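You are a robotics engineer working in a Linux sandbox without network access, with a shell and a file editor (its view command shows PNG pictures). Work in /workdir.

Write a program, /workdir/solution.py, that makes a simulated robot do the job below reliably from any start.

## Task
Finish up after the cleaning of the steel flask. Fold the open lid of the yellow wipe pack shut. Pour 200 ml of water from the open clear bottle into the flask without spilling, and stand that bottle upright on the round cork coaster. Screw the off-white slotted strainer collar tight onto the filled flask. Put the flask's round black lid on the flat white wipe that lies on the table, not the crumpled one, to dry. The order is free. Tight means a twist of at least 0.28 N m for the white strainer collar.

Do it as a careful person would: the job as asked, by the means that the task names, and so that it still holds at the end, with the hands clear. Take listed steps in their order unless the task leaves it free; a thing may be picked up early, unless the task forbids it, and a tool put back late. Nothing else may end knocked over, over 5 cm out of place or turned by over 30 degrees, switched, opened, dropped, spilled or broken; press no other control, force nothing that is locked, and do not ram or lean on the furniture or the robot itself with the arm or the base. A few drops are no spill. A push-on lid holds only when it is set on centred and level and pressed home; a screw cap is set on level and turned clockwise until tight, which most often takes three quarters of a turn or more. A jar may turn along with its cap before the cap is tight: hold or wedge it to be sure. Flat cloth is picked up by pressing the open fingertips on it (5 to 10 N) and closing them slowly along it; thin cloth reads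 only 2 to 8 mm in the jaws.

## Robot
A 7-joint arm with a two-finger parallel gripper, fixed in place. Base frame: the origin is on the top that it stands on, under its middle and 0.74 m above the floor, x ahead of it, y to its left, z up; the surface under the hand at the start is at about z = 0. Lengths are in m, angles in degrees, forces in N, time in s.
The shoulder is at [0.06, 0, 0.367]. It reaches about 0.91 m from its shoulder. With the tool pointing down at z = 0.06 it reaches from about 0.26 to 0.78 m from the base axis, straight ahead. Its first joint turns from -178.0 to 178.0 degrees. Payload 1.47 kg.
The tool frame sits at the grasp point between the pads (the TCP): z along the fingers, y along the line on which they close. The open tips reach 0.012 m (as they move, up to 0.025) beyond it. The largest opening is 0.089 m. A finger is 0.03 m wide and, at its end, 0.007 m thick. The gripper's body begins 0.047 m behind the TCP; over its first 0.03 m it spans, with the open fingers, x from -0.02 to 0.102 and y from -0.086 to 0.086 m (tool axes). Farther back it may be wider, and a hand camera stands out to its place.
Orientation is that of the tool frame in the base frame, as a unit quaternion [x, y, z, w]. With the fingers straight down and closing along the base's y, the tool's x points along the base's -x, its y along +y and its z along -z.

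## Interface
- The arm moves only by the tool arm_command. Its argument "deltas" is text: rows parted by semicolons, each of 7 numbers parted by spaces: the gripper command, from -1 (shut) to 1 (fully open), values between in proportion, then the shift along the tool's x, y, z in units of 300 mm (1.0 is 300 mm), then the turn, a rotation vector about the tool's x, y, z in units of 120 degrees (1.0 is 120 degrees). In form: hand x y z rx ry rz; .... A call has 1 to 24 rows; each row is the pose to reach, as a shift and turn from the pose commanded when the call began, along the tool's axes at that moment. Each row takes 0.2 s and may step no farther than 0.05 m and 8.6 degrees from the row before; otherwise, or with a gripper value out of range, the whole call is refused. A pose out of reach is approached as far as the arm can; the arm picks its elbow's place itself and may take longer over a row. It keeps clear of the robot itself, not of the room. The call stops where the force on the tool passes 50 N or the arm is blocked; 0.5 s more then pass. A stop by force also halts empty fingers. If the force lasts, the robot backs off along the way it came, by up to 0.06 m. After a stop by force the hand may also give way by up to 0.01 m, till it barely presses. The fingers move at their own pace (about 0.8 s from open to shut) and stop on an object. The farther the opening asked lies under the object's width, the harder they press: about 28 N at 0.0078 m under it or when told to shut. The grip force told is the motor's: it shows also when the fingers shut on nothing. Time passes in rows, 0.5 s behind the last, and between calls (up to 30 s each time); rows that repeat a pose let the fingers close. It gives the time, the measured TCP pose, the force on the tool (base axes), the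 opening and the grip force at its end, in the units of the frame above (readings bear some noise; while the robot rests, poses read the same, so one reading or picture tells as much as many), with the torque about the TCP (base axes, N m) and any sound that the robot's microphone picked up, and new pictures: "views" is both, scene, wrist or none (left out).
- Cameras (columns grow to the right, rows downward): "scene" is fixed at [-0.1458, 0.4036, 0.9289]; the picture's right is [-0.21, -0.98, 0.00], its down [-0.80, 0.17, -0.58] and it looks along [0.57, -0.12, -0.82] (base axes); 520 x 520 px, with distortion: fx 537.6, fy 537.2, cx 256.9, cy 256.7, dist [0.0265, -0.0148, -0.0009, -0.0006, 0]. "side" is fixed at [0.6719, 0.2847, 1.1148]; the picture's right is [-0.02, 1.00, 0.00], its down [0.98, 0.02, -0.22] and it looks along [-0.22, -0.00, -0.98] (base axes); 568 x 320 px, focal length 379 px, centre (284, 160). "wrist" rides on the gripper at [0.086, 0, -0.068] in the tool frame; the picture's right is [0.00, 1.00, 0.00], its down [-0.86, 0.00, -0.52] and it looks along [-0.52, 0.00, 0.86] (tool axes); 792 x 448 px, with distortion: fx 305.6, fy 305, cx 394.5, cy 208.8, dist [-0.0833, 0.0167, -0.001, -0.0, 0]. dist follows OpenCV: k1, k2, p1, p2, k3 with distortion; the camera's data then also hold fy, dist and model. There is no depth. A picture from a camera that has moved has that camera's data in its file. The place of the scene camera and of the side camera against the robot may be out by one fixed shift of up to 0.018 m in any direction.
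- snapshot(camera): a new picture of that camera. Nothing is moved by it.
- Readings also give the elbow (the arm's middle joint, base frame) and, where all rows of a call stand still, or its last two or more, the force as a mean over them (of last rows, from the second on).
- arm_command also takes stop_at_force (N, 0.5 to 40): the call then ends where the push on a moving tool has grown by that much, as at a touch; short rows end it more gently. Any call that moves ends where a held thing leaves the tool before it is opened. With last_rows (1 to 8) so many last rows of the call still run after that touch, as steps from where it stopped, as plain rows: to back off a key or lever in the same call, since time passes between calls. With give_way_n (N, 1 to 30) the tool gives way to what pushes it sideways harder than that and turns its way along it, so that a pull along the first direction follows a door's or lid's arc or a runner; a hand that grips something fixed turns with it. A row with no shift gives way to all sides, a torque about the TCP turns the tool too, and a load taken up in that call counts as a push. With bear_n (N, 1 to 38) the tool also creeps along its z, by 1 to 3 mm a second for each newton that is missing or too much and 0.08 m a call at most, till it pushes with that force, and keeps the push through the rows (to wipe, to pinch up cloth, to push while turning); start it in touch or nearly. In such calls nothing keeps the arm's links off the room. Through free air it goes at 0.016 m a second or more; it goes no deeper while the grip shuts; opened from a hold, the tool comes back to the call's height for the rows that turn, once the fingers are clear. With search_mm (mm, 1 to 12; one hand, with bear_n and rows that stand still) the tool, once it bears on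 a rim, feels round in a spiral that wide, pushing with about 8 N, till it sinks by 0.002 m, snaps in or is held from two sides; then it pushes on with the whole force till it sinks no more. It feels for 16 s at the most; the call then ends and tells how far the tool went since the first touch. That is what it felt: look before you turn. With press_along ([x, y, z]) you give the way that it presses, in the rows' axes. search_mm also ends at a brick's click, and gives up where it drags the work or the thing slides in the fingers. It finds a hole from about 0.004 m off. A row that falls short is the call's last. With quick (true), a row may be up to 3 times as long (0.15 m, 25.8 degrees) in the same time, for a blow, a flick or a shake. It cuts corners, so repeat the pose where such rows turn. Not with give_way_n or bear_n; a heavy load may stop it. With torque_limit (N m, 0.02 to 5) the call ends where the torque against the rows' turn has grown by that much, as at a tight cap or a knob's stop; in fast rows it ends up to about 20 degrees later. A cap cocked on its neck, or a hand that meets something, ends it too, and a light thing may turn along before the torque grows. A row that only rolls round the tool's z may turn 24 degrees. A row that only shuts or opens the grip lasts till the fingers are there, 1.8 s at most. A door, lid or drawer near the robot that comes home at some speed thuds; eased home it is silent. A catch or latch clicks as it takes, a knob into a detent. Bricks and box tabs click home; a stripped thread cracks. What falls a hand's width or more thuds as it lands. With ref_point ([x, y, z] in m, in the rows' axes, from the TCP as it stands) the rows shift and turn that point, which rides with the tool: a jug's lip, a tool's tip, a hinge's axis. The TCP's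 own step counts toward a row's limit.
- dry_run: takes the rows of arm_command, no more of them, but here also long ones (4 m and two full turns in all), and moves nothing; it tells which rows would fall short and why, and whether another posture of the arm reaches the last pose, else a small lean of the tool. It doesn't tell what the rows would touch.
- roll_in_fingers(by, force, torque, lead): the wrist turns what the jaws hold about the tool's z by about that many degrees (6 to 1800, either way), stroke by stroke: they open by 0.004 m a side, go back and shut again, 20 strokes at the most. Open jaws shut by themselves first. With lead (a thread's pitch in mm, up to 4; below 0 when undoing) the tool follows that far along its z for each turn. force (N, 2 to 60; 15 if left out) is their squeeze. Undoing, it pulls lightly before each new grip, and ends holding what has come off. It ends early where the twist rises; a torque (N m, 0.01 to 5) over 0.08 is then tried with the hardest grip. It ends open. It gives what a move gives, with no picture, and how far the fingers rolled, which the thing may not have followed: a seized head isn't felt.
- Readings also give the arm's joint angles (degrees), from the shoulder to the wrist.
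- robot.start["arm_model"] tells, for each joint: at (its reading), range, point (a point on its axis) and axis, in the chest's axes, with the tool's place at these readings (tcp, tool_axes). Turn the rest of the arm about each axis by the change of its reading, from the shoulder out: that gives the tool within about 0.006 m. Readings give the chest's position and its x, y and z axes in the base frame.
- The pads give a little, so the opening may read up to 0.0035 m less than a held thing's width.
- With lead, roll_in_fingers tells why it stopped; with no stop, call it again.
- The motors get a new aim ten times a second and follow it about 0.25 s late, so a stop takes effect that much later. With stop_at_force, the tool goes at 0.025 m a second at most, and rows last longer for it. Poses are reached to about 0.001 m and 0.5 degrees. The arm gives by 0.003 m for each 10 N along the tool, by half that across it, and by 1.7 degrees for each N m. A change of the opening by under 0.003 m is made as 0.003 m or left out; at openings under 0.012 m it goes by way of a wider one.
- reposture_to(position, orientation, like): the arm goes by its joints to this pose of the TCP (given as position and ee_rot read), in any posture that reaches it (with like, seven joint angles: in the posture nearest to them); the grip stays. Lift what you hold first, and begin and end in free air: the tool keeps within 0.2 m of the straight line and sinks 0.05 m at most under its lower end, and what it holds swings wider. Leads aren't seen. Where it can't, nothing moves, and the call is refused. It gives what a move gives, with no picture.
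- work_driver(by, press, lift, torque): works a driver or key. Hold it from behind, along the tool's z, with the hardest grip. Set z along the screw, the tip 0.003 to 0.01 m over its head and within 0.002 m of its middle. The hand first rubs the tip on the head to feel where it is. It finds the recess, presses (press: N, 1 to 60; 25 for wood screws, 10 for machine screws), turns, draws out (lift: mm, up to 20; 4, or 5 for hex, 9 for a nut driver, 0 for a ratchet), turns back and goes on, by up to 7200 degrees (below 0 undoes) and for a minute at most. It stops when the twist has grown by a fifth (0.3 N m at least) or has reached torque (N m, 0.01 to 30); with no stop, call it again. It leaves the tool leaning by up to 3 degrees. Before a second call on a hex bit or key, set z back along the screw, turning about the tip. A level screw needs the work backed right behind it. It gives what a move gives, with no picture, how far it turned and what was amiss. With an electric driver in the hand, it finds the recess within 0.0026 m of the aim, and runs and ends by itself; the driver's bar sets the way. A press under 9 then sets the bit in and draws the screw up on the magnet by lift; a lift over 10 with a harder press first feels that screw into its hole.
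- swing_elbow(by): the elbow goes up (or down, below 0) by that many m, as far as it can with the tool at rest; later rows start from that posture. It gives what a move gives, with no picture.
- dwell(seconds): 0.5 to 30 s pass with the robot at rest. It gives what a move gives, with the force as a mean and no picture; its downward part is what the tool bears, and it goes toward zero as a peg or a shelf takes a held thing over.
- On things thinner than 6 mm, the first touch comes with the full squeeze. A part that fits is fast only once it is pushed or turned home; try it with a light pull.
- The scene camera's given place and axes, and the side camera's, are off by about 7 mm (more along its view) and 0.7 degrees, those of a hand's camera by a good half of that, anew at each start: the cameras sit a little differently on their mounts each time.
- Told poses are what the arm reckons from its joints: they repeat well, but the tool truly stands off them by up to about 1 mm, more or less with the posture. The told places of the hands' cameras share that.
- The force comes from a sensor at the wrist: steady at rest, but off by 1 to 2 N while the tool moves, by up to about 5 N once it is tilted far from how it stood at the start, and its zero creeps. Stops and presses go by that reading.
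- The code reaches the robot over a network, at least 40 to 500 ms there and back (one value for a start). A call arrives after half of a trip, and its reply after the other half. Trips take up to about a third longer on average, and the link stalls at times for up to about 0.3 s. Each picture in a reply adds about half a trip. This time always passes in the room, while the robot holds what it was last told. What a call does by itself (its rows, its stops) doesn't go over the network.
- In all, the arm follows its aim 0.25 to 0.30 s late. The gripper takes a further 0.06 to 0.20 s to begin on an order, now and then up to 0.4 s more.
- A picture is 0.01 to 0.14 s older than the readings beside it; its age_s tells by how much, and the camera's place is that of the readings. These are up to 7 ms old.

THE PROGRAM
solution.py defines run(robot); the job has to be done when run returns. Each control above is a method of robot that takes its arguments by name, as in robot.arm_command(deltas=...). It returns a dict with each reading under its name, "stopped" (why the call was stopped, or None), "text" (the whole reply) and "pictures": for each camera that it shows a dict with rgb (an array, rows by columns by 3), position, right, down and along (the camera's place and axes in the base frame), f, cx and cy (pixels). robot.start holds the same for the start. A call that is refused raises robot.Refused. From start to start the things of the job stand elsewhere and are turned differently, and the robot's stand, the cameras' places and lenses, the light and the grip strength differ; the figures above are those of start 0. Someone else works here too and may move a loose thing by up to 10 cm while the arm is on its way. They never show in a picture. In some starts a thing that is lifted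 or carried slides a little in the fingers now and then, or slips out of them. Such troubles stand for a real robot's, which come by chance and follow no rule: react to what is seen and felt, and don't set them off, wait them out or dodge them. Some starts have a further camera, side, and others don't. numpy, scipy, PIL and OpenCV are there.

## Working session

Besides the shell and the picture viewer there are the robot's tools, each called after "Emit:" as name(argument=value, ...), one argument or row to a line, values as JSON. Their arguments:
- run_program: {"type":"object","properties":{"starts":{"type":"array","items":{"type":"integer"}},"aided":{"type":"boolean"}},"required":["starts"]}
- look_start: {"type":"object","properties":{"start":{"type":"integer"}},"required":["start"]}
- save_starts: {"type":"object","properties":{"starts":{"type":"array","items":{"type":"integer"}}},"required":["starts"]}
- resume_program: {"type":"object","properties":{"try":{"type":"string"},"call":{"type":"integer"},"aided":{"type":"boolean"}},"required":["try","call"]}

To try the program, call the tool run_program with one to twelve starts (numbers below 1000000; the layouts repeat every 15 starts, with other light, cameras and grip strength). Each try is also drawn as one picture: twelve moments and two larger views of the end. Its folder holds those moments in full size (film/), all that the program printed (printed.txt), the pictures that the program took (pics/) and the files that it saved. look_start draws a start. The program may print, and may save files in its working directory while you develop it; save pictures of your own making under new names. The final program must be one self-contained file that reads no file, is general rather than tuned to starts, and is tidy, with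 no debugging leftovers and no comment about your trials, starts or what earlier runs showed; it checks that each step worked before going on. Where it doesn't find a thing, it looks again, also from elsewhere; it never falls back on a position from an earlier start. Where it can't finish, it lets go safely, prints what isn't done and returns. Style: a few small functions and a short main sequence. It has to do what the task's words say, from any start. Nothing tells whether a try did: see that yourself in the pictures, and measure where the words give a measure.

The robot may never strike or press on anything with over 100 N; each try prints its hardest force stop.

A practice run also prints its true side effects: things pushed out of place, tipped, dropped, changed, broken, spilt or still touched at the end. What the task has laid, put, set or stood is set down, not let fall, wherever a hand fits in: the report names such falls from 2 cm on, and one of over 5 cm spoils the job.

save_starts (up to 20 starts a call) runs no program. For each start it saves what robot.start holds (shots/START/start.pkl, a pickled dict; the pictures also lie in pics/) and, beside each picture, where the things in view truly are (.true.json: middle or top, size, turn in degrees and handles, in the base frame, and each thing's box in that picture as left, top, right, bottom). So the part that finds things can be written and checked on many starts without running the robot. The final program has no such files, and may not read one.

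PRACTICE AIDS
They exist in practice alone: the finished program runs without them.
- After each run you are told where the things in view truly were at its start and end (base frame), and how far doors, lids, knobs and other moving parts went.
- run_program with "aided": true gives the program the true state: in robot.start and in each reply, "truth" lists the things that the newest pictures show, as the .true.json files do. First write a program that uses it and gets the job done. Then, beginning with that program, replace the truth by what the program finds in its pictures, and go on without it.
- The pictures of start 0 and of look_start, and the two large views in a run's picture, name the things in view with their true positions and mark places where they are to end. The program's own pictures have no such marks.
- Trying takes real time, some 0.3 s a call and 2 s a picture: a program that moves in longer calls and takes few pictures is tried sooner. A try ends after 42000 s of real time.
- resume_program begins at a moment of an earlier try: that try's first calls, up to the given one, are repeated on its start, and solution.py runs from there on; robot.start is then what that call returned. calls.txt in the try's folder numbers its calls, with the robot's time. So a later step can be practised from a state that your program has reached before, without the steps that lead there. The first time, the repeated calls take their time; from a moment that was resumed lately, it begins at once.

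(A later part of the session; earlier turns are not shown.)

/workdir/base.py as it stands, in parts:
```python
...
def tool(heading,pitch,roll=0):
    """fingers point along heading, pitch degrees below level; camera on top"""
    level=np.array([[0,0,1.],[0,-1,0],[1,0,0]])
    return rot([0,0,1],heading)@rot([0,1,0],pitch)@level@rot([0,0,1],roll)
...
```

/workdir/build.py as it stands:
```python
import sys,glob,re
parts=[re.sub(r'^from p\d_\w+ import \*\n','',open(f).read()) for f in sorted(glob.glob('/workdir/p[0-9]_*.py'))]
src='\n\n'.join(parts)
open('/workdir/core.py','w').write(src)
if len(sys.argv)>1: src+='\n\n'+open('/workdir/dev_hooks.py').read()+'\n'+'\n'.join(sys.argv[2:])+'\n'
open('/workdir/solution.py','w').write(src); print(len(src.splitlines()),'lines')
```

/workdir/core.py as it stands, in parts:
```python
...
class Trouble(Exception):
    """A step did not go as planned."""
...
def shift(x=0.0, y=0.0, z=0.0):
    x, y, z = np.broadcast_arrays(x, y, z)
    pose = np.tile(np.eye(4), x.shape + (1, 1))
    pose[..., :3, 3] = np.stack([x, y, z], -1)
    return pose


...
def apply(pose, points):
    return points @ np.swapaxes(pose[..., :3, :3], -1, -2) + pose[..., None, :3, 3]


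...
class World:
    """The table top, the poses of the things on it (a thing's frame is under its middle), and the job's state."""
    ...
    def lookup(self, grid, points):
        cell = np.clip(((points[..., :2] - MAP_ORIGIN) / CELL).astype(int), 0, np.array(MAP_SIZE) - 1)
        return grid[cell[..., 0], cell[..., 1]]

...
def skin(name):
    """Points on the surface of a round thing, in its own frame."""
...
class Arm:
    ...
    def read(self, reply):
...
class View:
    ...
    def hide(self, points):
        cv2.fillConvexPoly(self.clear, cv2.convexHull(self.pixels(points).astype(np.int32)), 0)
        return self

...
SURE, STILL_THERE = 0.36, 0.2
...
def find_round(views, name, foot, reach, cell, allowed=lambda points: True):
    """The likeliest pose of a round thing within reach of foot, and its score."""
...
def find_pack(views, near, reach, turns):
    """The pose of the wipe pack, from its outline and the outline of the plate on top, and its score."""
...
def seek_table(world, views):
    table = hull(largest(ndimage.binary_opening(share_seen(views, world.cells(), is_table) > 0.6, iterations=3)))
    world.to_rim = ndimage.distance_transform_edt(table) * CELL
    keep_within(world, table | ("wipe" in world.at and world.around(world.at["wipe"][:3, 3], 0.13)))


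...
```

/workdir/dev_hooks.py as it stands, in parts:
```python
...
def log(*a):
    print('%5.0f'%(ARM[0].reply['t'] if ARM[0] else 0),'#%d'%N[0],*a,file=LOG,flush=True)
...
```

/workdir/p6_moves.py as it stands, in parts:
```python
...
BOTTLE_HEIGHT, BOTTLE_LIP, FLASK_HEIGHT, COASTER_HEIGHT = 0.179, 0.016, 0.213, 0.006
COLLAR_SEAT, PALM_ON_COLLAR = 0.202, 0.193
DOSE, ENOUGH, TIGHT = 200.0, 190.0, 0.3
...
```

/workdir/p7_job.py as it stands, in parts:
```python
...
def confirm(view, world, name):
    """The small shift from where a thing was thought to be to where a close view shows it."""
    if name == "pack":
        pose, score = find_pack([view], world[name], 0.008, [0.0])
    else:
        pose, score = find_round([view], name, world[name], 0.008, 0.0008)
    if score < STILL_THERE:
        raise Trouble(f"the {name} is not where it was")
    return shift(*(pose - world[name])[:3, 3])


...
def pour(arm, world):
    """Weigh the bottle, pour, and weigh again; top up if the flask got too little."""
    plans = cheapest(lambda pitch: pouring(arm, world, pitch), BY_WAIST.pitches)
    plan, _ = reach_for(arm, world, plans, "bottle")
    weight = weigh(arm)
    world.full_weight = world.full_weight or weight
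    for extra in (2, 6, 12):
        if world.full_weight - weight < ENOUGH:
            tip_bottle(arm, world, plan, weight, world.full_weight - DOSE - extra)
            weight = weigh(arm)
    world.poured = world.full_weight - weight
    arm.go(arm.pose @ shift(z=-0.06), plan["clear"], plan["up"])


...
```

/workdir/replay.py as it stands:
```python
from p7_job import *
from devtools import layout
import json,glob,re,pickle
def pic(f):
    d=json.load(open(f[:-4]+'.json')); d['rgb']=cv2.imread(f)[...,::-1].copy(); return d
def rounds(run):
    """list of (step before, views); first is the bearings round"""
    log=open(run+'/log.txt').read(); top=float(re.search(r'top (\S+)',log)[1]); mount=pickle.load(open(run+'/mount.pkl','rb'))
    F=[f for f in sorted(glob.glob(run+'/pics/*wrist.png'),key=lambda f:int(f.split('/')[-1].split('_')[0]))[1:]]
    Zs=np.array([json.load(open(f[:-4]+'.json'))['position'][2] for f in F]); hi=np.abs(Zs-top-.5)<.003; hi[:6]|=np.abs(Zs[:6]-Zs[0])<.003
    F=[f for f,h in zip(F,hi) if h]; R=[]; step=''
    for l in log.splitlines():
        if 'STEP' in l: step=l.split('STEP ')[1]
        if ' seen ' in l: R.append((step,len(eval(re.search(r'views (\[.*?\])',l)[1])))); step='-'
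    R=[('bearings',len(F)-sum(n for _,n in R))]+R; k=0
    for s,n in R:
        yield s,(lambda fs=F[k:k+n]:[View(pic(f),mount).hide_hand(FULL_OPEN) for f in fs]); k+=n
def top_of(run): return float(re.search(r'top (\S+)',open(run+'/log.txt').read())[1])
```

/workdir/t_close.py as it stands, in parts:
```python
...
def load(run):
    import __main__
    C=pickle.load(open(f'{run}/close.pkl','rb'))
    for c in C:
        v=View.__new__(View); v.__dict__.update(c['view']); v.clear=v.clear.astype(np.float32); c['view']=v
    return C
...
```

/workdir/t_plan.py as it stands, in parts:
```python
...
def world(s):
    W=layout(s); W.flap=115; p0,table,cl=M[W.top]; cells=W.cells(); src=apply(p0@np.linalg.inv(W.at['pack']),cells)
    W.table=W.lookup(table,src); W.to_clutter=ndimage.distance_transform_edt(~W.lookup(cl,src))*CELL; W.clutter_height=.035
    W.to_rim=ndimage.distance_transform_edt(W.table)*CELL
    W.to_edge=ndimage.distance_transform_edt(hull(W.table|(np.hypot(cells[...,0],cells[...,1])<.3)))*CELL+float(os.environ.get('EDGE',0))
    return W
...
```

```bash
cd /workdir && echo 90; sed -n '/STEP fold/,/seen/p' runs/031_start90/log.txt | grep -v " find " | cut -c1-170 | head -16; echo 96; grep "press 42\|TWIST" runs/031_start96/log.txt | cut -c1-140 | head -20; echo 68; sed -n '/STEP put the flask back/,$p' runs/031_start68/log.txt | grep "closed flask\|STEP\|plan\|touch" | cut -c1-230; echo; grep -h "find closed flask 1 " runs/03[01]*/log.txt | cut -c1-120
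```

```text
90
  159 #83 STEP fold the wipe pack's lid shut
  170 #85 plan n 450 cost 0.7 pitch 87  q [52. 26. -3. 84. -5. 49. 17.] real 241
  177 #89   pack 1 0.60 [0.609 0.474 0.002] [0.8 3.1 0. ]
  200 #100   touch True dz -7.5 z 0.0792 F [0.5 0.3 1.4]
  202 #101    press 8 0 j7 4 [0.6274, 0.465, 0.0787] F [-0.2 -0.6  6. ] Tz -0.01 
  204 #102    press 12 0 j7 4 [0.6275, 0.4649, 0.0784] F [-1.6 -0.9 10.9] Tz -0.01 
  205 #103    press 16 0 j7 4 [0.6275, 0.4649, 0.0782] F [-1.7 -1.9 13.9] Tz 0.00 
  207 #104    press 20 0 j7 4 [0.6274, 0.4647, 0.0781] F [-0.6 -0.2 17.5] Tz -0.01 
  209 #105    press 24 0 j7 4 [0.6274, 0.4649, 0.0779] F [-0.3 -0.1 21.4] Tz 0.00 
  211 #106   reply click stopped in row 4: the force on the tool passed its limit at 50 N (the readings are from after the stop); the commanded pose is now the measured o
  211 #106    press 28 0 j7 4 [0.627, 0.4642, 0.0763] F [-4.9 -6.3 55.5] Tz 0.00 STOP
  212 #107    press 0.0 0 j7 4 [0.6279, 0.4649, 0.0836] F [0.3 0.1 0.1] Tz 0.00 
  268 #141   pack 6 0.51 [0.608 0.469 0.002] [-0.1  0.3  0. ]
  268 #141 seen {'bottle': [0.6196, 0.1302], 'capped bottle': [0.428, 0.1225], 'coaster': [0.2003, 0.3297], 'collar': [0.4674, 0.2679], 'cup': [0.3646, 0.3934], 'flask': 
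96
  998 #584    press 42.0 0 j7 -2 [0.5154, 0.286, 0.456] F [ 1.5  1.3 10.8] Tz 0.00 
  999 #585    press 42.0 0 j7 -2 [0.5152, 0.2861, 0.456] F [ 1.4  1.4 20.7] Tz -0.01 
 1001 #586    press 42.0 0 j7 -2 [0.514, 0.2854, 0.4559] F [ 1.4  2.1 30.9] Tz -0.03 
 1002 #587    press 42.0 0 j7 -2 [0.5129, 0.2855, 0.4561] F [ 2.5  2.2 41.2] Tz -0.01 
 1004 #588    press 42.0 0 j7 -2 [0.5134, 0.2861, 0.4561] F [ 2.2  3.  42.4] Tz -0.02 
 1005 #589    press 42.0 0 j7 -2 [0.5144, 0.286, 0.4561] F [ 2.4  2.  49.8] Tz -0.01 STOP
 1007 #590    press 42.0 0 j7 -1 [0.5158, 0.2874, 0.4612] F [0. 0. 0.] Tz -0.01 
 1008 #591    press 42.0 0 j7 -2 [0.5141, 0.2861, 0.4561] F [0.6 0.7 3.5] Tz 0.00 
 1010 #592    press 42.0 0 j7 -1 [0.5132, 0.286, 0.4561] F [ 0.7  1.1 14.1] Tz -0.02 
 1011 #593    press 42.0 0 j7 -1 [0.5116, 0.2861, 0.456] F [ 0.1  1.8 24.7] Tz -0.04 
 1013 #594    press 42.0 2.0 j7 0 [0.5111, 0.2849, 0.4562] F [ 1.9  1.2 34.5] Tz 0.13 
 1014 #595    press 42.0 0 j7 0 [0.5106, 0.2845, 0.4563] F [ 2.   1.3 41.1] Tz 0.10 
 1016 #596    press 42.0 0 j7 1 [0.5112, 0.2849, 0.4562] F [ 2.8  1.7 42.1] Tz 0.00 
 1017 #597    press 42.0 0 j7 1 [0.5119, 0.2854, 0.4556] F [ 1.7  1.8 42. ] Tz -0.01 
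 1019 #598    press 42.0 0 j7 0 [0.5128, 0.285, 0.456] F [ 3.5  1.7 41.9] Tz 0.01 
 1020 #599    press 42.0 0 j7 1 [0.5133, 0.2855, 0.4559] F [ 3.5  1.4 41.6] Tz 0.01 
 1022 #600    press 42.0 0 j7 0 [0.5139, 0.2854, 0.4556] F [ 3.8  1.9 41.8] Tz 0.01 
 1023 #601    press 42.0 0 j7 0 [0.5148, 0.2857, 0.4554] F [ 4.2  1.2 42.1] Tz 0.02 
 1025 #602    press 42.0 0 j7 1 [0.5148, 0.2856, 0.4554] F [ 0.4 -1.4 42.2] Tz 0.03 
 1026 #603    press 42.0 2.0 j7 2 [0.5149, 0.2858, 0.4554] F [ 1.  -0.8 42.4] Tz 0.24 
68
 1428 #720 STEP put the flask back
 1444 #721 plan n 496 cost 0.3 pitch 20 h 0.02 q [   7.   -6.  -12.  105.   76.  107. -102.] real 5092
 1449 #725   find closed flask 1 reach 0.008 score 0.17 [0.486 0.314 0.27 ] d [-1.7 -6.9  0. ]
 1449 #725 TROUBLE the closed flask is not where it was ['return_flask:1244', 'carry:1098', 'reach_for:1047', 'confirm:1379', 'confirm:1028']
 1511 #759   find closed flask 6 reach 0.012 score 0.54 [0.488 0.321 0.27 ] d [-0.2  0.3  0. ]
 1511 #759 seen {'bottle': [0.8091, 0.4312], 'capped bottle': [0.5355, 0.4613], 'closed flask': [0.4868, 0.321], 'coaster': [0.8074, 0.4337], 'cup': [0.7736, 0.3153], 'lid': [0.3187, 0.2011], 'pack': [0.6562, 0.0865], 'wipe': [0.3
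 1511 #759 STEP put the flask back
 1526 #760 plan n 491 cost 0.4 pitch 20 h 0.02 q [ 14. -16.  -6.  99.  59.  95. -85.] real 5178
 1532 #764   find closed flask 1 reach 0.008 score 0.23 [0.492 0.316 0.27 ] d [ 5.  -5.2  0. ]
 1540 #767   took closed flask w 0.0645 ff 27.7
 1553 #773   touch True dz -0.2 z 0.4318 F [ 0.8 -2.1 -3.1]
 1612 #807   find closed flask 6 reach 0.012 score 0.50 [0.664 0.415 0.27 ] d [-2.   4.1  0. ]
 1612 #807 seen {'bottle': [0.8091, 0.4311], 'capped bottle': [0.5356, 0.4614], 'closed flask': [0.6644, 0.4151], 'coaster': [0.8086, 0.4337], 'cup': [0.7738, 0.3156], 'lid': [0.3183, 0.201], 'pack': [0.6564, 0.0863], 'wipe': [0.3

  806 #526   find closed flask 1 reach 0.008 score 0.49 [0.555 0.166 0.   ] d [-2.4 -0.6  0. ]
  851 #515   find closed flask 1 reach 0.008 score 0.46 [0.499 0.294 0.271] d [-0.4 -0.6  0. ]
  902 #538   find closed flask 1 reach 0.008 score 0.45 [0.602 0.245 0.001] d [-1.4 -0.2  0. ]
  906 #534   find closed flask 1 reach 0.008 score 0.47 [0.506 0.186 0.001] d [-0.3  0.2  0. ]
 1018 #556   find closed flask 1 reach 0.008 score 0.46 [0.579 0.252 0.   ] d [-2.5 -0.6  0. ]
  935 #554   find closed flask 1 reach 0.008 score 0.45 [ 0.606 -0.011  0.271] d [-1.4 -1.3  0. ]
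 1154 #674   find closed flask 1 reach 0.008 score 0.23 [ 0.601 -0.011  0.271] d [-5.2  5.3  0. ]
  980 #562   find closed flask 1 reach 0.008 score 0.47 [0.483 0.33  0.271] d [-0.6 -0.7  0. ]
 1198 #680   find closed flask 1 reach 0.008 score 0.22 [0.487 0.32  0.271] d [ 0.5 -6.9  0. ]
  788 #532   find closed flask 1 reach 0.008 score 0.47 [0.498 0.175 0.002] d [-0.7  0.2  0. ]
  846 #556   find closed flask 1 reach 0.008 score 0.44 [0.595 0.166 0.003] d [1.7 0.7 0. ]
  896 #517   find closed flask 1 reach 0.008 score 0.46 [0.504 0.342 0.27 ] d [-2.6 -1.7  0. ]
 1288 #697   find closed flask 1 reach 0.008 score 0.51 [0.557 0.203 0.002] d [ 0.  -0.1  0. ]
 1197 #603   find closed flask 1 reach 0.008 score 0.46 [0.486 0.329 0.27 ] d [-0.5 -1.2  0. ]
 1449 #725   find closed flask 1 reach 0.008 score 0.17 [0.486 0.314 0.27 ] d [-1.7 -6.9  0. ]
 1532 #764   find closed flask 1 reach 0.008 score 0.23 [0.492 0.316 0.27 ] d [ 5.  -5.2  0. ]
 1039 #520   find closed flask 1 reach 0.008 score 0.48 [0.52  0.189 0.002] d [-0.1  1.   0. ]
  815 #517   find closed flask 1 reach 0.008 score 0.45 [0.502 0.286 0.27 ] d [-0.8 -0.5  0. ]
  827 #507   find closed flask 1 reach 0.008 score 0.46 [ 0.599 -0.143  0.271] d [-0.4  0.7  0. ]
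  883 #527   find closed flask 1 reach 0.008 score 0.44 [0.603 0.243 0.001] d [-1.2  0.8  0. ]
  884 #529   find closed flask 1 reach 0.008 score 0.42 [0.506 0.184 0.   ] d [-1.2 -0.7  0. ]
  861 #553   find closed flask 1 reach 0.008 score 0.45 [ 0.576  0.244 -0.   ] d [-5.3 -2.2  0. ]
  880 #522   find closed flask 1 reach 0.008 score 0.45 [0.511 0.285 0.27 ] d [-2.  -1.2  0. ]
  942 #557   find closed flask 1 reach 0.008 score 0.47 [ 0.603 -0.049  0.271] d [-0.7 -0.5  0. ]
 1146 #670   find closed flask 1 reach 0.008 score 0.23 [ 0.59  -0.06   0.271] d [-3.7 -6.1  0. ]
  922 #627   find closed flask 1 reach 0.008 score 0.42 [ 0.53  -0.263  0.271] d [-1.5  0.6  0. ]
```

```bash
cd /workdir && cat t_close.py; for d in runs/03[01]_*; do echo -n "${d#runs/}: "; sed -n '/STEP fold/,/seen/p' $d/log.txt | grep "press\|touch" | sed -E 's/.*(touch [A-Za-z]+ dz [-0-9.]+).*/\1/; s/.*press ([0-9.]+) .*F \[ *[-0-9.]+ +[-0-9.]+ +([-0-9.]+) *\].*/\1:\2/' | tr '\n' ' '; echo; done
```

```text
import pickle,sys
from p6_moves import *
def load(run):
    import __main__
    C=pickle.load(open(f'{run}/close.pkl','rb'))
    for c in C:
        v=View.__new__(View); v.__dict__.update(c['view']); v.clear=v.clear.astype(np.float32); c['view']=v
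    return C
def draw(c,pose=None):
    v=c['view']; img=v.rgb.copy(); img[v.clear==0]//=2; pose=c['pose'] if pose is None else pose
    for h,rs in CIRCLES.get(c['name'],{}).items():
        for r in rs:
            a=np.linspace(0,6.28,40); P=apply(pose,np.stack([r*np.cos(a),r*np.sin(a),0*a+h],1))
            for p in v.pixels(P): cv2.circle(img,tuple(np.int32(p.round()).tolist()),1,(0,255,0),-1)
    return img[...,::-1]
if __name__=='__main__':
    C=load(sys.argv[1]); 
    if len(sys.argv)==2: print([(i,c['kind'][0],c['name']) for i,c in enumerate(C)])
    else:
        I=[draw(C[int(i)]) for i in sys.argv[2:]]; I+=[0*I[0]]*(len(I)%2)
        cv2.imwrite('v/close.png',np.vstack([np.hstack(I[k:k+2]) for k in range(0,len(I),2)]))
030_start68: touch True dz -0.1 8:4.8 12:10. 16:11.2 0.0:2.9 0.0:1.1 
030_start71: touch True dz -5.4 8:5.4 12:11.5 16:12.7 20:16.5 0.0:7.6 0.0:2.7 0.0:1. 
030_start76: touch True dz -0.6 8:6.1 12:9.2 16:10.5 0.0:4.8 0.0:1.1 
030_start78: touch True dz -5.0 8:5.7 12:10.1 16:13.3 20:17.9 24:20. 0.0:11.7 0.0:4.4 0.0:2.1 0.0:0.2 
030_start79: touch True dz -6.3 8:6.4 12:10.1 16:13.5 20:15.7 0.0:6.2 0.0:2.5 0.0:1. 
030_start80: touch True dz -5.0 8:5.2 12:9.8 16:13.5 20:15.2 0.0:7.1 0.0:2.7 0.0:2.8 0.0:0.2 
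030_start82: touch True dz -0.1 8:5.1 12:8.1 16:11.6 0.0:4.4 0.0:1.3 
030_start83: touch True dz -0.8 8:4.7 12:9.8 16:12.2 0.0:3.2 0.0:1. 
030_start87: touch True dz -5.6 8:6.3 12:10.3 16:14.3 20:18. 24:20.7 28:23.6 0.0:16.4 0.0:8.3 0.0:8.2 0.0:3.4 0.0:0.6 
030_start89: touch True dz -7.8 8:5. 12:9.6 16:11.9 0.0:4.1 0.0:2. 
031_start100: touch True dz 0.4 8:5.2 12:9.3 16:11. 0.0:3. 0.0:0.7 
031_start103: touch True dz -6.5 8:5.2 12:7.5 0.0:3.1 0.0:0.1 
031_start68: touch True dz -0.3 8:5.4 12:9.2 16:11.8 0.0:3.3 0.0:1.2 
031_start90: touch True dz -7.5 8:6. 12:10.9 16:13.9 20:17.5 24:21.4 28:55.5 0.0:0.1 
031_start91: touch True dz 0.1 8:5.5 12:9.5 16:10.8 0.0:3.4 0.0:1.1 
031_start92: touch True dz -0.2 8:4.6 12:7.3 0.0:2.4 0.0:0.6 
031_start93: touch True dz -5.9 8:4.6 12:10.1 16:12.7 0.0:3. 0.0:2.6 0.0:1.2 
031_start94: touch True dz -5.4 8:5.6 12:11. 16:12.5 20:17.2 0.0:7.5 0.0:2.7 0.0:0.9 
031_start95: touch True dz -5.1 8:4.9 12:9.7 16:11. 0.0:3.9 0.0:2.6 0.0:0.4 
031_start96: touch True dz 1.0 8:5. 12:10.4 16:10.8 0.0:3.4 0.0:1.1 
031_start97: touch True dz -1.1 8:4.6 12:6.4 0.0:2.5 0.0:1.6 
031_start99: touch True dz 1.1 8:4.7 12:9.3 16:13.2 20:14.7 0.0:9.2 0.0:2.5 0.0:1.2 
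```

```bash
cd /workdir && cat > t_cf.py <<'E'
from t_close import *
import glob
for run in ('runs/031_start68','runs/031_start97','runs/030_start82','runs/030_start83'):
    for c in load(run):
        if c['name']=='closed flask':
            out=[]
            for dz in (0,-.003,-.005,-.0065,-.008):
                foot=shift(z=dz)@c['pose']; p,s=find_round([c['view']],'closed flask',foot,.008,.0008); out.append('%.2f %s'%(s,((p-foot)[:2,3]*1e3).round(1)))
            print(run[-7:],'pitch %.0f'%np.degrees(np.arcsin(-c['view'].tool[2,2].clip(-1,1))),*out,sep=' | ')
E
python3 t_cf.py
```

```text
start68 | pitch 90 | 0.46 [-0.5 -1.2] | 0.46 [-3.3 -3.9] | 0.46 [-4.3 -4.7] | 0.45 [-4.9 -5.2] | 0.42 [-5.3 -5.3]
start68 | pitch 20 | 0.17 [-1.7 -6.9] | 0.31 [ 0.9 -2.2] | 0.33 [0.2 1.9] | 0.33 [-1.4  6.7] | 0.28 [0.2 5.5]
start68 | pitch 20 | 0.23 [ 5.  -5.2] | 0.30 [ 2.8 -2.1] | 0.35 [1.7 1.7] | 0.34 [0.4 6.6] | 0.26 [2.8 6.8]
start97 | pitch 90 | 0.47 [-0.7 -0.5] | 0.44 [-3.5 -0.5] | 0.44 [-4.1 -3.8] | 0.43 [-5.  -4.1] | 0.43 [-6.9 -2.9]
start97 | pitch 20 | 0.23 [-3.7 -6.1] | 0.31 [ 1.9 -5.4] | 0.35 [3.8 1.2] | 0.36 [5.4 4.5] | 0.28 [6.  4.4]
start82 | pitch 90 | 0.45 [-1.4 -1.3] | 0.45 [-3.6 -4. ] | 0.45 [-4.3 -4.3] | 0.45 [-5.6 -4.3] | 0.44 [-6.  -4.4]
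start82 | pitch 20 | 0.23 [-5.2  5.3] | 0.30 [0.7 5.7] | 0.41 [1.  1.7] | 0.41 [ 1.6 -0.5] | 0.43 [ 4.2 -4.8]
start83 | pitch 90 | 0.47 [-0.6 -0.7] | 0.46 [-2.2 -2.1] | 0.45 [-5.7 -0.4] | 0.45 [-6.8 -2.4] | 0.45 [-6.9 -2.8]
start83 | pitch 20 | 0.22 [ 0.5 -6.9] | 0.33 [ 1.6 -2. ] | 0.36 [0.7 1.6] | 0.37 [-0.3  6.3] | 0.29 [-0.9  6.9]
```

View /workdir/runs/031_start97/film.png

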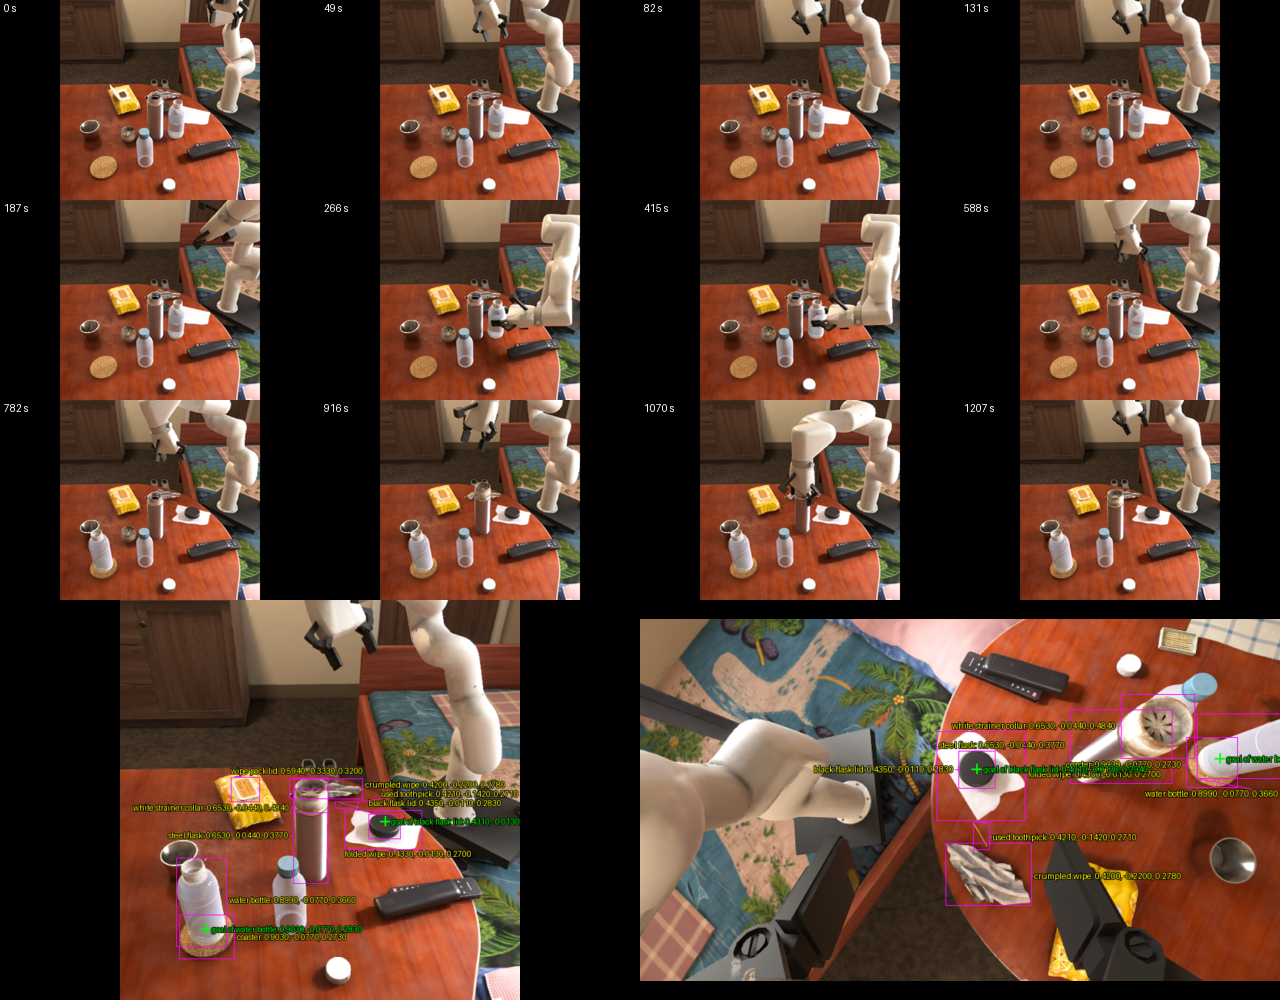

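```bash
cd /workdir && python3 - <<'E'
def sub(f,a,b):
    s=open(f).read(); assert s.count(a)==1,(f,a,s.count(a)); open(f,'w').write(s.replace(a,b))
sub('p6_moves.py','COLLAR_SEAT, PALM_ON_COLLAR = 0.202, 0.193','COLLAR_SEAT, THREAD_DEPTH, PALM_ON_COLLAR = 0.202, 0.005, 0.193')
sub('p7_job.py','''    if name == "pack":
        pose, score = find_pack([view], world[name], 0.008, [0.0])
    else:
        pose, score = find_round([view], name, world[name], 0.008, 0.0008)
    if score < STILL_THERE:
        raise Trouble(f"the {name} is not where it was")
    return shift(*(pose - world[name])[:3, 3])
''','''    expected = shift(z=-THREAD_DEPTH * (name == "closed flask" and world.twist > 0)) @ world[name]
    if name == "pack":
        pose, score = find_pack([view], expected, 0.008, [0.0])
    else:
        pose, score = find_round([view], name, expected, 0.008, 0.0008)
    if score < STILL_THERE:
        raise Trouble(f"the {name} is not where it was")
    return shift(*(pose - expected)[:3, 3])
''')
sub('p7_job.py','for extra in (2, 6, 12):','for extra in (4, 7, 12):')
E
python3 - <<'E'
import re,glob,collections,numpy as np
D=collections.defaultdict(list)
for f in sorted(glob.glob('/workdir/runs/03[01]_*/log.txt')):
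    step=''
    for l in open(f):
        if 'STEP' in l: step=l.split('STEP ')[1][:14].strip()
        m=re.search(r'find (.*) 1 reach 0.008 score (\S+).* d \[(.*)\]',l)
        if m: D[('close',step,m[1])].append((float(m[2]),np.hypot(*map(float,m[3].split()[:2]))))
        m=re.search(r'pack 1 (\S+) \[.*\] \[(.*)\]',l)
        if m: D[('close',step,'pack')].append((float(m[1]),np.hypot(*map(float,m[2].split()[:2]))))
        m=re.search(r'slide (\w+) .*top \[(.*?)\].*score (\S+)',l)
        if m: D[('held',step,m[1])].append((float(m[3]),np.linalg.norm([*map(float,m[2].split())])))
        m=re.search(r'find (.*) [3-6] reach 0.012 score (\S+)',l)
        if m: D[('survey','',m[1])].append((float(m[2]),0))
        m=re.search(r'pack [3-6] (\S+)',l)
        if m: D[('survey','','pack')].append((float(m[1]),0))
for k,v in sorted(D.items()):
    v=np.array(v); print(k,len(v),'low',np.sort(v[:,0])[:4],'med %.2f'%np.median(v[:,0]),'d max',np.sort(v[:,1])[-3:].round(1))
E
for d in runs/031_*; do echo -n "${d#runs/031_start}: "; grep "STEP\|plan n\|took" $d/log.txt | sed -E 's/.*STEP (....).*/|\1/; s/.*cost ([0-9.]+) pitch ([0-9]+) (h [0-9.]+)?.*/c\1 p\2 \3/; s/.*took .* w ([0-9.]+).*/w\1/' | tr '\n' ' '; echo; done
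```

```text
('close', 'fold the wipe', 'pack') 22 low [0.51 0.52 0.52 0.52] med 0.54 d max [3.6 4.2 4.4]
('close', 'pour 200 ml in', 'bottle') 22 low [0.25 0.27 0.28 0.28] med 0.32 d max [4.4 4.8 4.9]
('close', 'pour 200 ml in', 'flask') 24 low [0.56 0.56 0.57 0.57] med 0.60 d max [1.1 1.8 1.9]
('close', 'put the black', 'lid') 22 low [0.56 0.59 0.59 0.6 ] med 0.61 d max [2.8 3.  3.3]
('close', 'put the flask', 'closed flask') 5 low [0.17 0.22 0.23 0.23] med 0.23 d max [7.1 7.2 7.4]
('close', 'screw the coll', 'closed flask') 21 low [0.42 0.42 0.44 0.44] med 0.46 d max [2.6 3.1 5.7]
('close', 'set the collar', 'collar') 21 low [0.49 0.53 0.54 0.54] med 0.58 d max [2.5 2.6 3. ]
('close', 'set the collar', 'flask') 25 low [0.41 0.44 0.44 0.48] med 0.60 d max [1.7 1.8 2.2]
('close', 'stand the bott', 'bottle') 23 low [0.31 0.32 0.35 0.37] med 0.43 d max [2.  2.4 2.8]
('close', 'stand the bott', 'coaster') 10 low [0.67 0.7  0.7  0.71] med 0.71 d max [1.6 1.6 1.6]
('held', 'pour 200 ml in', 'bottle') 120 low [0.28 0.28 0.3  0.31] med 0.39 d max [12.6 12.6 23.5]
('held', 'set the collar', 'collar') 21 low [0.43 0.44 0.44 0.44] med 0.49 d max [3.  3.3 5.3]
('survey', '', 'bottle') 182 low [0.02 0.34 0.35 0.35] med 0.45 d max [0. 0. 0.]
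('survey', '', 'capped bottle') 176 low [0.64 0.64 0.64 0.64] med 0.68 d max [0. 0. 0.]
('survey', '', 'closed flask') 47 low [0.39 0.39 0.39 0.4 ] med 0.52 d max [0. 0. 0.]
('survey', '', 'coaster') 182 low [0. 0. 0. 0.] med 0.79 d max [0. 0. 0.]
('survey', '', 'collar') 129 low [0.58 0.59 0.6  0.6 ] med 0.68 d max [0. 0. 0.]
('survey', '', 'cup') 176 low [0.75 0.75 0.75 0.75] med 0.78 d max [0. 0. 0.]
('survey', '', 'flask') 129 low [0.54 0.55 0.55 0.55] med 0.58 d max [0. 0. 0.]
('survey', '', 'lid') 176 low [0.45 0.46 0.47 0.47] med 0.68 d max [0. 0. 0.]
('survey', '', 'pack') 220 low [0.46 0.46 0.46 0.47] med 0.51 d max [0. 0. 0.]
100: |fold c2.2 p71  |pour c2.0 p16  w0.0648 |stan c3.5 p36 h 0.09 w0.0643 |put  c1.2 p90 h 0.02 w0.0727 |set  c2.4 p70 h 0.07 w0.0636 |scre c1.0 p90  
103: |fold c0.4 p89  |pour c7.4 p16  w0.0648 w0.0645 |stan c4.1 p65 h 0.09 w0.0351 |put  c3.4 p82 h 0.09 w0.0721 |set  c1.3 p90 h 0.07 w0.0637 |scre c0.7 p90  
68: |fold c2.3 p70  |pour c2.2 p16  w0.064 |stan c9.3 p32 h 0.18 |stan c8.7 p32 h 0.07 w0.0356 |put  c1.5 p90 h 0.02 w0.0724 |set  c1.4 p20 h 0.07 w0.0636 |set  c2.3 p90 h 0.06 w0.0636 |scre c0.6 p90  |put  c0.3 p20 h 0.02 |put  c0.4 p20 h 0.02 w0.0645 
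90: |fold c0.7 p87  |pour c5.8 p28  w0.0651 |stan c3.1 p90 h 0.08 w0.0355 |put  c1.3 p86 h 0.02 w0.0725 |set  c3.2 p80 h 0.07 w0.0636 |scre c0.7 p90  
91: |fold c2.2 p71  |pour c2.0 p16  w0.0636 |stan c4.5 p45 h 0.06 w0.0352 |put  c1.7 p90 h 0.02 w0.0728 |set  c3.4 p90 h 0.07 w0.0633 |scre c0.9 p90  
92: |fold c2.3 p70  |pour c2.4 p16  w0.0648 |stan c4.2 p20 h 0.04 w0.0653 |put  c1.6 p90 h 0.03 w0.072 |set  c6.3 p60 h 0.07 w0.0621 |scre c0.9 p90  
93: |fold c0.7 p87  |pour c3.4 p16  w0.0639 |stan c2.0 p36 h 0.08 w0.0644 |put  c4.0 p86 h 0.02 w0.0725 |set  c1.3 p90 h 0.07 w0.0628 |scre c0.6 p90  
94: |fold c0.4 p89  |pour c5.5 p16  w0.0637 |stan c3.8 p90 h 0.08 w0.0352 |put  c2.8 p82 h 0.02 w0.0723 |set  c4.4 p60 h 0.06 w0.0637 |scre c0.8 p90  
95: |fold c0.7 p87  |pour c4.2 p16  w0.0649 |stan c4.0 p36 h 0.08 w0.0645 |put  c3.0 p86 h 0.05 w0.0725 |set  c1.6 p90 h 0.07 w0.0632 |scre c0.6 p90  
96: |fold c2.2 p71  |pour c2.8 p16  w0.0645 |stan c4.6 p32 h 0.07 w0.0356 |put  c2.2 p90 h 0.02 w0.0724 |set  c4.4 p60 h 0.06 w0.0621 |scre c0.9 p90  
97: |fold c2.3 p70  |pour c2.5 p16  w0.0648 |stan c6.0 p20 h 0.24 w0.0653 |put  c1.3 p90 h 0.02 w0.0723 |set  c0.3 p20 h 0.02 w0.0637 |set  c2.3 p80 h 0.08 w0.0637 |scre c1.0 p90  |put  c0.3 p20 h 0.02 w0.0643 
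99: |fold c2.6 p69  |pour c2.0 p16  w0.0635 w0.0635 |stan c2.2 p36 h 0.06 w0.0653 |put  c1.7 p90 h 0.02 w0.0719 |set  c3.8 p60 h 0.07 w0.0629 |scre c0.9 p90  
```

```bash
cd /workdir && for d in runs/03[01]_*; do echo -n "${d#runs/}: "; grep "find bottle [3-6] reach\|STEP" $d/log.txt | sed -E 's/.*STEP (....).*/|\1/; s/.*reach ([0-9.]+) score ([0-9.]+).*/\2(\1)/; s/\(0.012\)//' | head -24 | tr '\n' ' '; echo; done; grep -n "find coaster [3-6] reach .* score 0\.[0-4]" runs/03[01]_*/log.txt | cut -c1-150 | head -20
```

```text
030_start68: 0.51(0.65) 0.53(0.65) 0.54 |fold 0.53 |pour 0.52 |stan 0.02 0.46(0.65) |stan 0.45 |stan 0.46 |stan 0.45 |stan 0.47 |put  0.46 |set  0.46 |set  0.46 
030_start71: 0.44(0.65) 0.51(0.65) 0.52 |fold 0.51 |pour 0.50 |stan 0.38 |put  0.40 |set  0.39 |scre 0.39 
030_start76: 0.52(0.65) 0.55(0.65) 0.55 |fold 0.55 |pour 0.54 |stan 0.49 |put  0.50 |set  0.50 |scre 0.50 
030_start78: 0.43(0.65) 0.45(0.65) 0.45 |fold 0.47 |pour 0.43 |stan 0.46 |put  0.47 |set  0.44 |scre 0.44 
030_start79: 0.44(0.65) 0.48(0.65) 0.49 |fold 0.49 |pour 0.46 |stan 0.45 |put  0.42 |set  0.44 |scre 0.42 
030_start80: 0.52(0.65) 0.49(0.65) 0.50 |fold 0.50 |pour 0.47 |stan 0.35 0.36(0.65) 0.45 |put  0.41 |set  0.38 |scre 0.38 
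030_start82: 0.50(0.65) 0.52(0.65) 0.53 |fold 0.53 |pour 0.53 |stan 0.42 |put  0.42 |set  0.42 |set  0.43 |scre 0.43 |put  0.42 
030_start83: 0.50(0.65) 0.52(0.65) 0.51 |fold 0.51 |pour 0.51 |stan 0.40 |put  0.41 |set  0.39 |set  0.40 |scre 0.40 |put  0.40 
030_start87: 0.43(0.65) 0.47(0.65) 0.48 |fold 0.49 |pour 0.46 |stan 0.40 |put  0.48 |set  0.45 |scre 0.44 
030_start89: 0.45(0.65) 0.45(0.65) 0.45 |fold 0.45 |pour 0.42 |stan 0.36 0.34(0.65) 0.48 |put  0.38 |set  0.38 |scre 0.38 
031_start100: 0.50(0.65) 0.52(0.65) 0.51 |fold 0.52 |pour 0.52 |stan 0.45 |put  0.44 |set  0.44 |scre 0.45 
031_start103: 0.54(0.65) 0.52(0.65) 0.53 |fold 0.53 |pour 0.52 |stan 0.34 0.34(0.65) 0.46 |put  0.36 |set  0.35 0.35(0.65) 0.42 |scre 0.35 0.35(0.65) 0.43 
031_start68: 0.52(0.65) 0.54(0.65) 0.53 |fold 0.53 |pour 0.52 |stan 0.51 |stan 0.42 |put  0.43 |set  0.42 |set  0.42 |scre 0.40 |put  0.42 |put  0.43 
031_start90: 0.45(0.65) 0.47(0.65) 0.47 |fold 0.47 |pour 0.45 |stan 0.45 |put  0.51 |set  0.49 |scre 0.49 
031_start91: 0.50(0.65) 0.54(0.65) 0.53 |fold 0.54 |pour 0.53 |stan 0.49 |put  0.50 |set  0.49 |scre 0.49 
031_start92: 0.48(0.65) 0.52(0.65) 0.53 |fold 0.52 |pour 0.51 |stan 0.44 |put  0.44 |set  0.43 |scre 0.42 
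031_start93: 0.44(0.65) 0.47(0.65) 0.47 |fold 0.48 |pour 0.44 |stan 0.45 |put  0.48 |set  0.46 |scre 0.46 
031_start94: 0.53(0.65) 0.49(0.65) 0.50 |fold 0.50 |pour 0.46 |stan 0.43 |put  0.40 |set  0.40 |scre 0.40 
031_start95: 0.48(0.65) 0.50(0.65) 0.51 |fold 0.51 |pour 0.50 |stan 0.36 0.34(0.65) 0.44 |put  0.40 |set  0.38 |scre 0.39 
031_start96: 0.48(0.65) 0.51(0.65) 0.51 |fold 0.51 |pour 0.44 |stan 0.43 |put  0.44 |set  0.44 |scre 0.43 
031_start97: 0.47(0.65) 0.52(0.65) 0.53 |fold 0.54 |pour 0.53 |stan 0.44 |put  0.44 |set  0.44 |set  0.43 |scre 0.44 |put  0.44 
031_start99: 0.53(0.65) 0.57(0.65) 0.57 |fold 0.59 |pour 0.55 |stan 0.44 |put  0.44 |set  0.44 |scre 0.44 
runs/030_start80/log.txt:94:  747 #421   find coaster 6 reach 0.012 score 0.00 [-0.02   0.221  0.   ] d [-66. -66.   0.]
runs/030_start80/log.txt:95:  747 #421   find coaster 6 reach 0.65 score 0.28 [0.628 0.496 0.   ] d 
runs/030_start89/log.txt:93:  621 #418   find coaster 6 reach 0.012 score 0.00 [0.094 0.301 0.003] d [-66. -66.   0.]
runs/030_start89/log.txt:94:  621 #418   find coaster 6 reach 0.65 score 0.28 [0.66  0.46  0.003] d 
runs/031_start103/log.txt:103:  950 #525   find coaster 6 reach 0.012 score 0.00 [-0.031  0.233  0.002] d [-66. -66.   0.]
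runs/031_start103/log.txt:104:  950 #525   find coaster 6 reach 0.65 score 0.27 [0.592 0.46  0.002] d 
runs/031_start103/log.txt:138: 1224 #661   find coaster 6 reach 0.012 score 0.00 [-0.031  0.233  0.002] d [-66. -66.   0.]
runs/031_start103/log.txt:139: 1224 #661   find coaster 6 reach 0.65 score 0.27 [0.59  0.457 0.002] d 
runs/031_start103/log.txt:208: 1455 #790   find coaster 6 reach 0.012 score 0.00 [-0.031  0.234  0.002] d [-66. -66.   0.]
runs/031_start103/log.txt:209: 1455 #790   find coaster 6 reach 0.65 score 0.27 [0.591 0.457 0.002] d 
runs/031_start95/log.txt:91:  640 #419   find coaster 6 reach 0.012 score 0.00 [-0.023  0.223 -0.   ] d [-66. -66.   0.]
runs/031_start95/log.txt:92:  640 #419   find coaster 6 reach 0.65 score 0.26 [ 0.626  0.496 -0.   ] d 
```

```bash
cd /workdir && cat > t_riv.py <<'E'
from replay import *
import sys
for run in sys.argv[1:]:
    log=open(run+'/log.txt').read(); top=top_of(run)
    seen=[eval(re.search(r'seen (\{.*\})',l)[1]) for l in log.splitlines() if ' seen ' in l]
    out=[]
    for k,((step,views),S) in enumerate(zip(rounds(run),[None]+seen)):
        if S is None or k not in (3,6,len(seen)) or 'bottle' not in S: continue
        V=views(); W=World(top); W.middle=np.array([*np.mean(list(S.values()),0),top]); seek_table(W,V)
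        for n in ('closed flask','flask','capped bottle'):
            if n in S:
                for v in V: v.hide(apply(shift(*S[n],top),skin(n)))
        def allowed(P):
            ok=W.lookup(W.to_rim,P)>0
            for n in ('closed flask','flask','capped bottle','bottle'):
                if n in S: ok&=np.linalg.norm(P[...,:2]-S[n],axis=-1)>(.05 if n!='bottle' else .012)
            return ok
        p,s=find_round(V,'bottle',shift(*.9*W.middle[:2],top),.65,.002,allowed)
        near=min(S,key=lambda n:np.linalg.norm(p[:2,3]-S[n]))
        out.append('%.2f(%s %.0fmm)'%(s,near[:6],1e3*np.linalg.norm(p[:2,3]-S[near])))
    print(run[5:],*out,flush=True)
E
export OMP_NUM_THREADS=1; (timeout 500 python3 t_riv.py runs/031_start{90,91,92,93,94,95} > v/a.txt 2>&1 &) ; timeout 500 python3 t_riv.py runs/031_start{96,97,99,100,103,68} > v/b.txt 2>&1; sleep 8; cat v/a.txt v/b.txt
```

```text
031_start90 0.20(capped 258mm) 0.32(coaste 11mm) 0.29(coaste 11mm)
031_start91 0.22(cup 294mm) 0.25(bottle 317mm) 0.24(bottle 320mm)
031_start92 0.20(coaste 173mm) 0.34(bottle 13mm) 0.33(bottle 13mm)
031_start93 0.20(capped 255mm) 0.33(coaste 13mm) 0.27(coaste 13mm)
031_start94 0.21(bottle 13mm) 0.33(coaste 12mm) 0.28(coaste 16mm)
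031_start95 0.19(capped 263mm) 0.33(coaste 10mm)
031_start96 0.25(coaste 317mm) 0.26(bottle 13mm) 0.25(bottle 14mm)
031_start97 0.20(cup 278mm) 0.27(coaste 12mm) 0.28(coaste 12mm)
031_start99 0.22(bottle 14mm) 0.28(bottle 14mm) 0.29(bottle 14mm)
031_start100 0.19(coaste 240mm) 0.30(bottle 358mm) 0.26(bottle 14mm)
031_start103 0.18(pack 105mm) 0.28(bottle 14mm)
031_start68 0.24(capped 359mm) 0.25(capped 360mm) 0.26(coaste 13mm)
```

```bash
cd /workdir && python3 - <<'E'
import re,glob,numpy as np
n=0
for f in sorted(glob.glob('runs/02[5-9]_*/log.txt')+glob.glob('runs/03[01]_*/log.txt')):
    prev=None; step='start'; n+=1
    for l in open(f):
        if 'STEP' in l: step=l.split('STEP ')[1].strip()
        if ' seen ' in l:
            S=eval(re.search(r'seen (\{.*\})',l)[1])
            if prev:
                for k in S:
                    if k in prev:
                        d=np.linalg.norm(np.subtract(S[k],prev[k]))
                        own={'bottle':'stand the','lid':'black lid','flask':'collar','closed flask':'flask back'}.get(k,'@')
                        if d>.018 and own not in step: print(f[5:-8],l[:11],step[:20],k,'%.0f mm'%(d*1e3))
            prev={**(prev or {}),**S}
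        if 'not where' in l: print('    ',f[5:-8],l[:70].strip())
print(n)
E
```

```text
025_start45   216 #115  fold the wipe pack's pack 24 mmTraceback (most recent call last):
  File "<stdin>", line 6, in <module>
IndexError: list index out of range
```

```bash
cd /workdir && cat > t_moved.py <<'E'
import re,glob,numpy as np,sys
n=0
for f in sorted(sum((glob.glob(f'runs/{r}_*/log.txt') for r in sys.argv[1:]),[])):
    prev=None; step='start'; n+=1
    for l in open(f):
        if 'STEP ' in l: step=l.split('STEP ')[1].strip()
        if ' seen {' in l:
            S=eval(re.search(r'seen (\{.*\})',l)[1])
            if prev:
                for k in S:
                    if k in prev:
                        d=np.linalg.norm(np.subtract(S[k],prev[k]))
                        own={'bottle':'stand the','lid':'black lid','flask':'collar','closed flask':'flask back'}.get(k,'@')
                        if d>.018 and own not in step: print(f[5:-8],l[:11],step[:20],k,'%.0f mm'%(d*1e3))
            prev={**(prev or {}),**S}
        if 'not where' in l: print('    ',f[5:-8],l[:70].strip())
print(n)
E
python3 t_moved.py 026 027 029 030 031
```

```text
026_start47   641 #406  stand the bottle on  wipe 26 mm
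026_start47   986 #612  screw the collar tig closed flask 28 mm
026_start47  1074 #660  screw the collar tig closed flask 42 mm
     026_start50 598 #386 TROUBLE the lid is not where it was ['lid_to_wipe:1161', 'c
026_start53   744 #441  pour 200 ml into the coaster 348 mm
     027_start68 1910 #1005 TROUBLE the flask is not where it was ['seat_collar:1247',
     027_start68 2104 #1102 TROUBLE the flask is not where it was ['seat_collar:1247',
     027_start68 2295 #1198 TROUBLE the flask is not where it was ['seat_collar:1247',
     027_start68 2493 #1295 TROUBLE the flask is not where it was ['seat_collar:1247',
     031_start68 1449 #725 TROUBLE the closed flask is not where it was ['return_flask
46
```

```bash
cd /workdir && python3 build.py && cat > lint.py <<'E'
import ast,collections
src=open('solution.py').read(); T=ast.parse(src)
loads=collections.Counter(n.id for n in ast.walk(T) if isinstance(n,ast.Name) and isinstance(n.ctx,ast.Load))
attrs=collections.Counter(n.attr for n in ast.walk(T) if isinstance(n,ast.Attribute) and isinstance(n.ctx,ast.Load))
for n in T.body:
    names=[]
    if isinstance(n,(ast.FunctionDef,ast.ClassDef)): names=[n.name]
    if isinstance(n,ast.Assign): names=[m.id for t in n.targets for m in ast.walk(t) if isinstance(m,ast.Name)]
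    if isinstance(n,(ast.Import,ast.ImportFrom)): names=[a.asname or a.name for a in n.names]
    for k in names:
        if not loads[k]: print('unused top',k)
for f in ast.walk(T):
    if isinstance(f,ast.FunctionDef):
        L={n.id for n in ast.walk(f) if isinstance(n,ast.Name) and isinstance(n.ctx,ast.Load)}
        S={n.id for n in ast.walk(f) if isinstance(n,ast.Name) and isinstance(n.ctx,ast.Store)}|{a.arg for a in f.args.args}
        for k in S-L-{'_','self'}: print('unused local',f.name,k)
        if not loads[f.name] and not attrs[f.name] and not f.name.startswith('__'): print('unused def',f.name)
        if f.end_lineno-f.lineno>24: print('long def',f.name,f.end_lineno-f.lineno)
for k in {n.attr for n in ast.walk(T) if isinstance(n,ast.Attribute) and isinstance(n.ctx,ast.Store)}:
    if not attrs[k]: print('unused attr',k)
for i,l in enumerate(src.splitlines(),1):
    if len(l)>125: print(i,len(l),l.strip()[:170])
E
python3 lint.py
```

```text
1353 lines
unused top run
unused def run
200 127 return name in self.at if name == "closed flask" else not (name in ("flask", "collar") and "closed flask" in self.seen)
233 128 free = np.minimum.reduce([each.min(-1), self.over_clutter(centres), height, self.lookup(self.to_edge, centres)]) - radii
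301 126 free = np.minimum(free, self.world.room_for_load(apply(pose @ self["hold"], skin(load)), (*skip, load, onto)))
308 127 self["cost"] = self["cost"] + 2.0 * np.maximum(0, 1 - self["tightest"] / 0.035) ** 2 + np.maximum(0, 0.25 - near_limit)
379 129 return all(self.follow([between(start, goal, (leg + share) / legs) for share in ease], **options) for leg in range(legs))
426 128 FINGER_EDGES = np.array([[(0.015, 0.0526, -0.011), (0.015, 0.0526, -0.026)], [(0.015, 0.0482, 0.0098), (0.015, 0.0518, 0.0098)],
427 133 [(-0.007, 0.0444, 0.0104), (0.009, 0.0444, 0.0104)], [(-0.0148, 0.0444, -0.021), (-0.0148, 0.0444, 0.003)]])
436 130 self.told[:3, :3] = Rotation.from_matrix(np.transpose([picture[axis] for axis in ("right", "down", "along")])).as_matrix()
573 129 grains.append(np.tanh(30 * (cv2.GaussianBlur(grey, (0, 0), 0.8) - cv2.GaussianBlur(grey, (0, 0), 3))) * seen * table)
598 130 "bottle": ((0.179, 0.016), (0.179, 0.018), (0.141, 0.0298), (0.135, 0.0316), (0.128, 0.0336), (0.121, 0.0347), (0.11, 0.0347),
683 135 pixels, smooth = view.pixels(apply(posed(slides), points)), cv2.GaussianBlur(np.sqrt(view.rgb, dtype=np.float32), (0, 0), blur)
699 136 score = (outline_score(body, cell, [0.008], (0.0525, 0.0985), turn) + outline_score(plate, cell, [0.012], (0.017, 0.0375), turn)
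816 133 yellow, table = (cv2.GaussianBlur(np.float32(test(scene.rgb)), (0, 0), size) for test, size in ((is_yellow, 10), (is_table, 35)))
829 130 WEIGHT_LEFT_AT_TILT = ((68, 98), (82, 96), (104, 94), (156, 90), (220, 86), (289, 82), (358, 78), (419, 74), (460, 70), (507, 62))
897 126 """Take a thing to a spot, the lower the better. The collar is held short of it first, where the camera sees the flask."""
908 126 plans["peek"] = shift(*(place[:, :3, 0] * -short).T) @ shift(z=plans.draw(-short, short).clip(short / 2)) @ plans["above"]
953 127 goal = drawn_in(shift(*spots.T), np.full(len(spots), -spare)) @ shift(z=PALM_ON_COLLAR + 0.075) @ aim(bearing(spots), 90.0)
970 133 start = flap_pose(pack, 0.0) @ shift(FLAP_LENGTH * np.cos(np.radians(max(angle, 120))) - 0.026, 0, 0.032 - 0.015 * (angle > 130))
1017 129 if world.seen >= {"pack", "bottle", "coaster", "lid", "wipe", world.flask()} and world.seen & {"collar", "closed flask"}:
1313 131 ("stand the bottle on the coaster", bottle_to_coaster, lambda world: laid_at(world, "bottle", world["coaster"][:3, 3], 0.013)),
```

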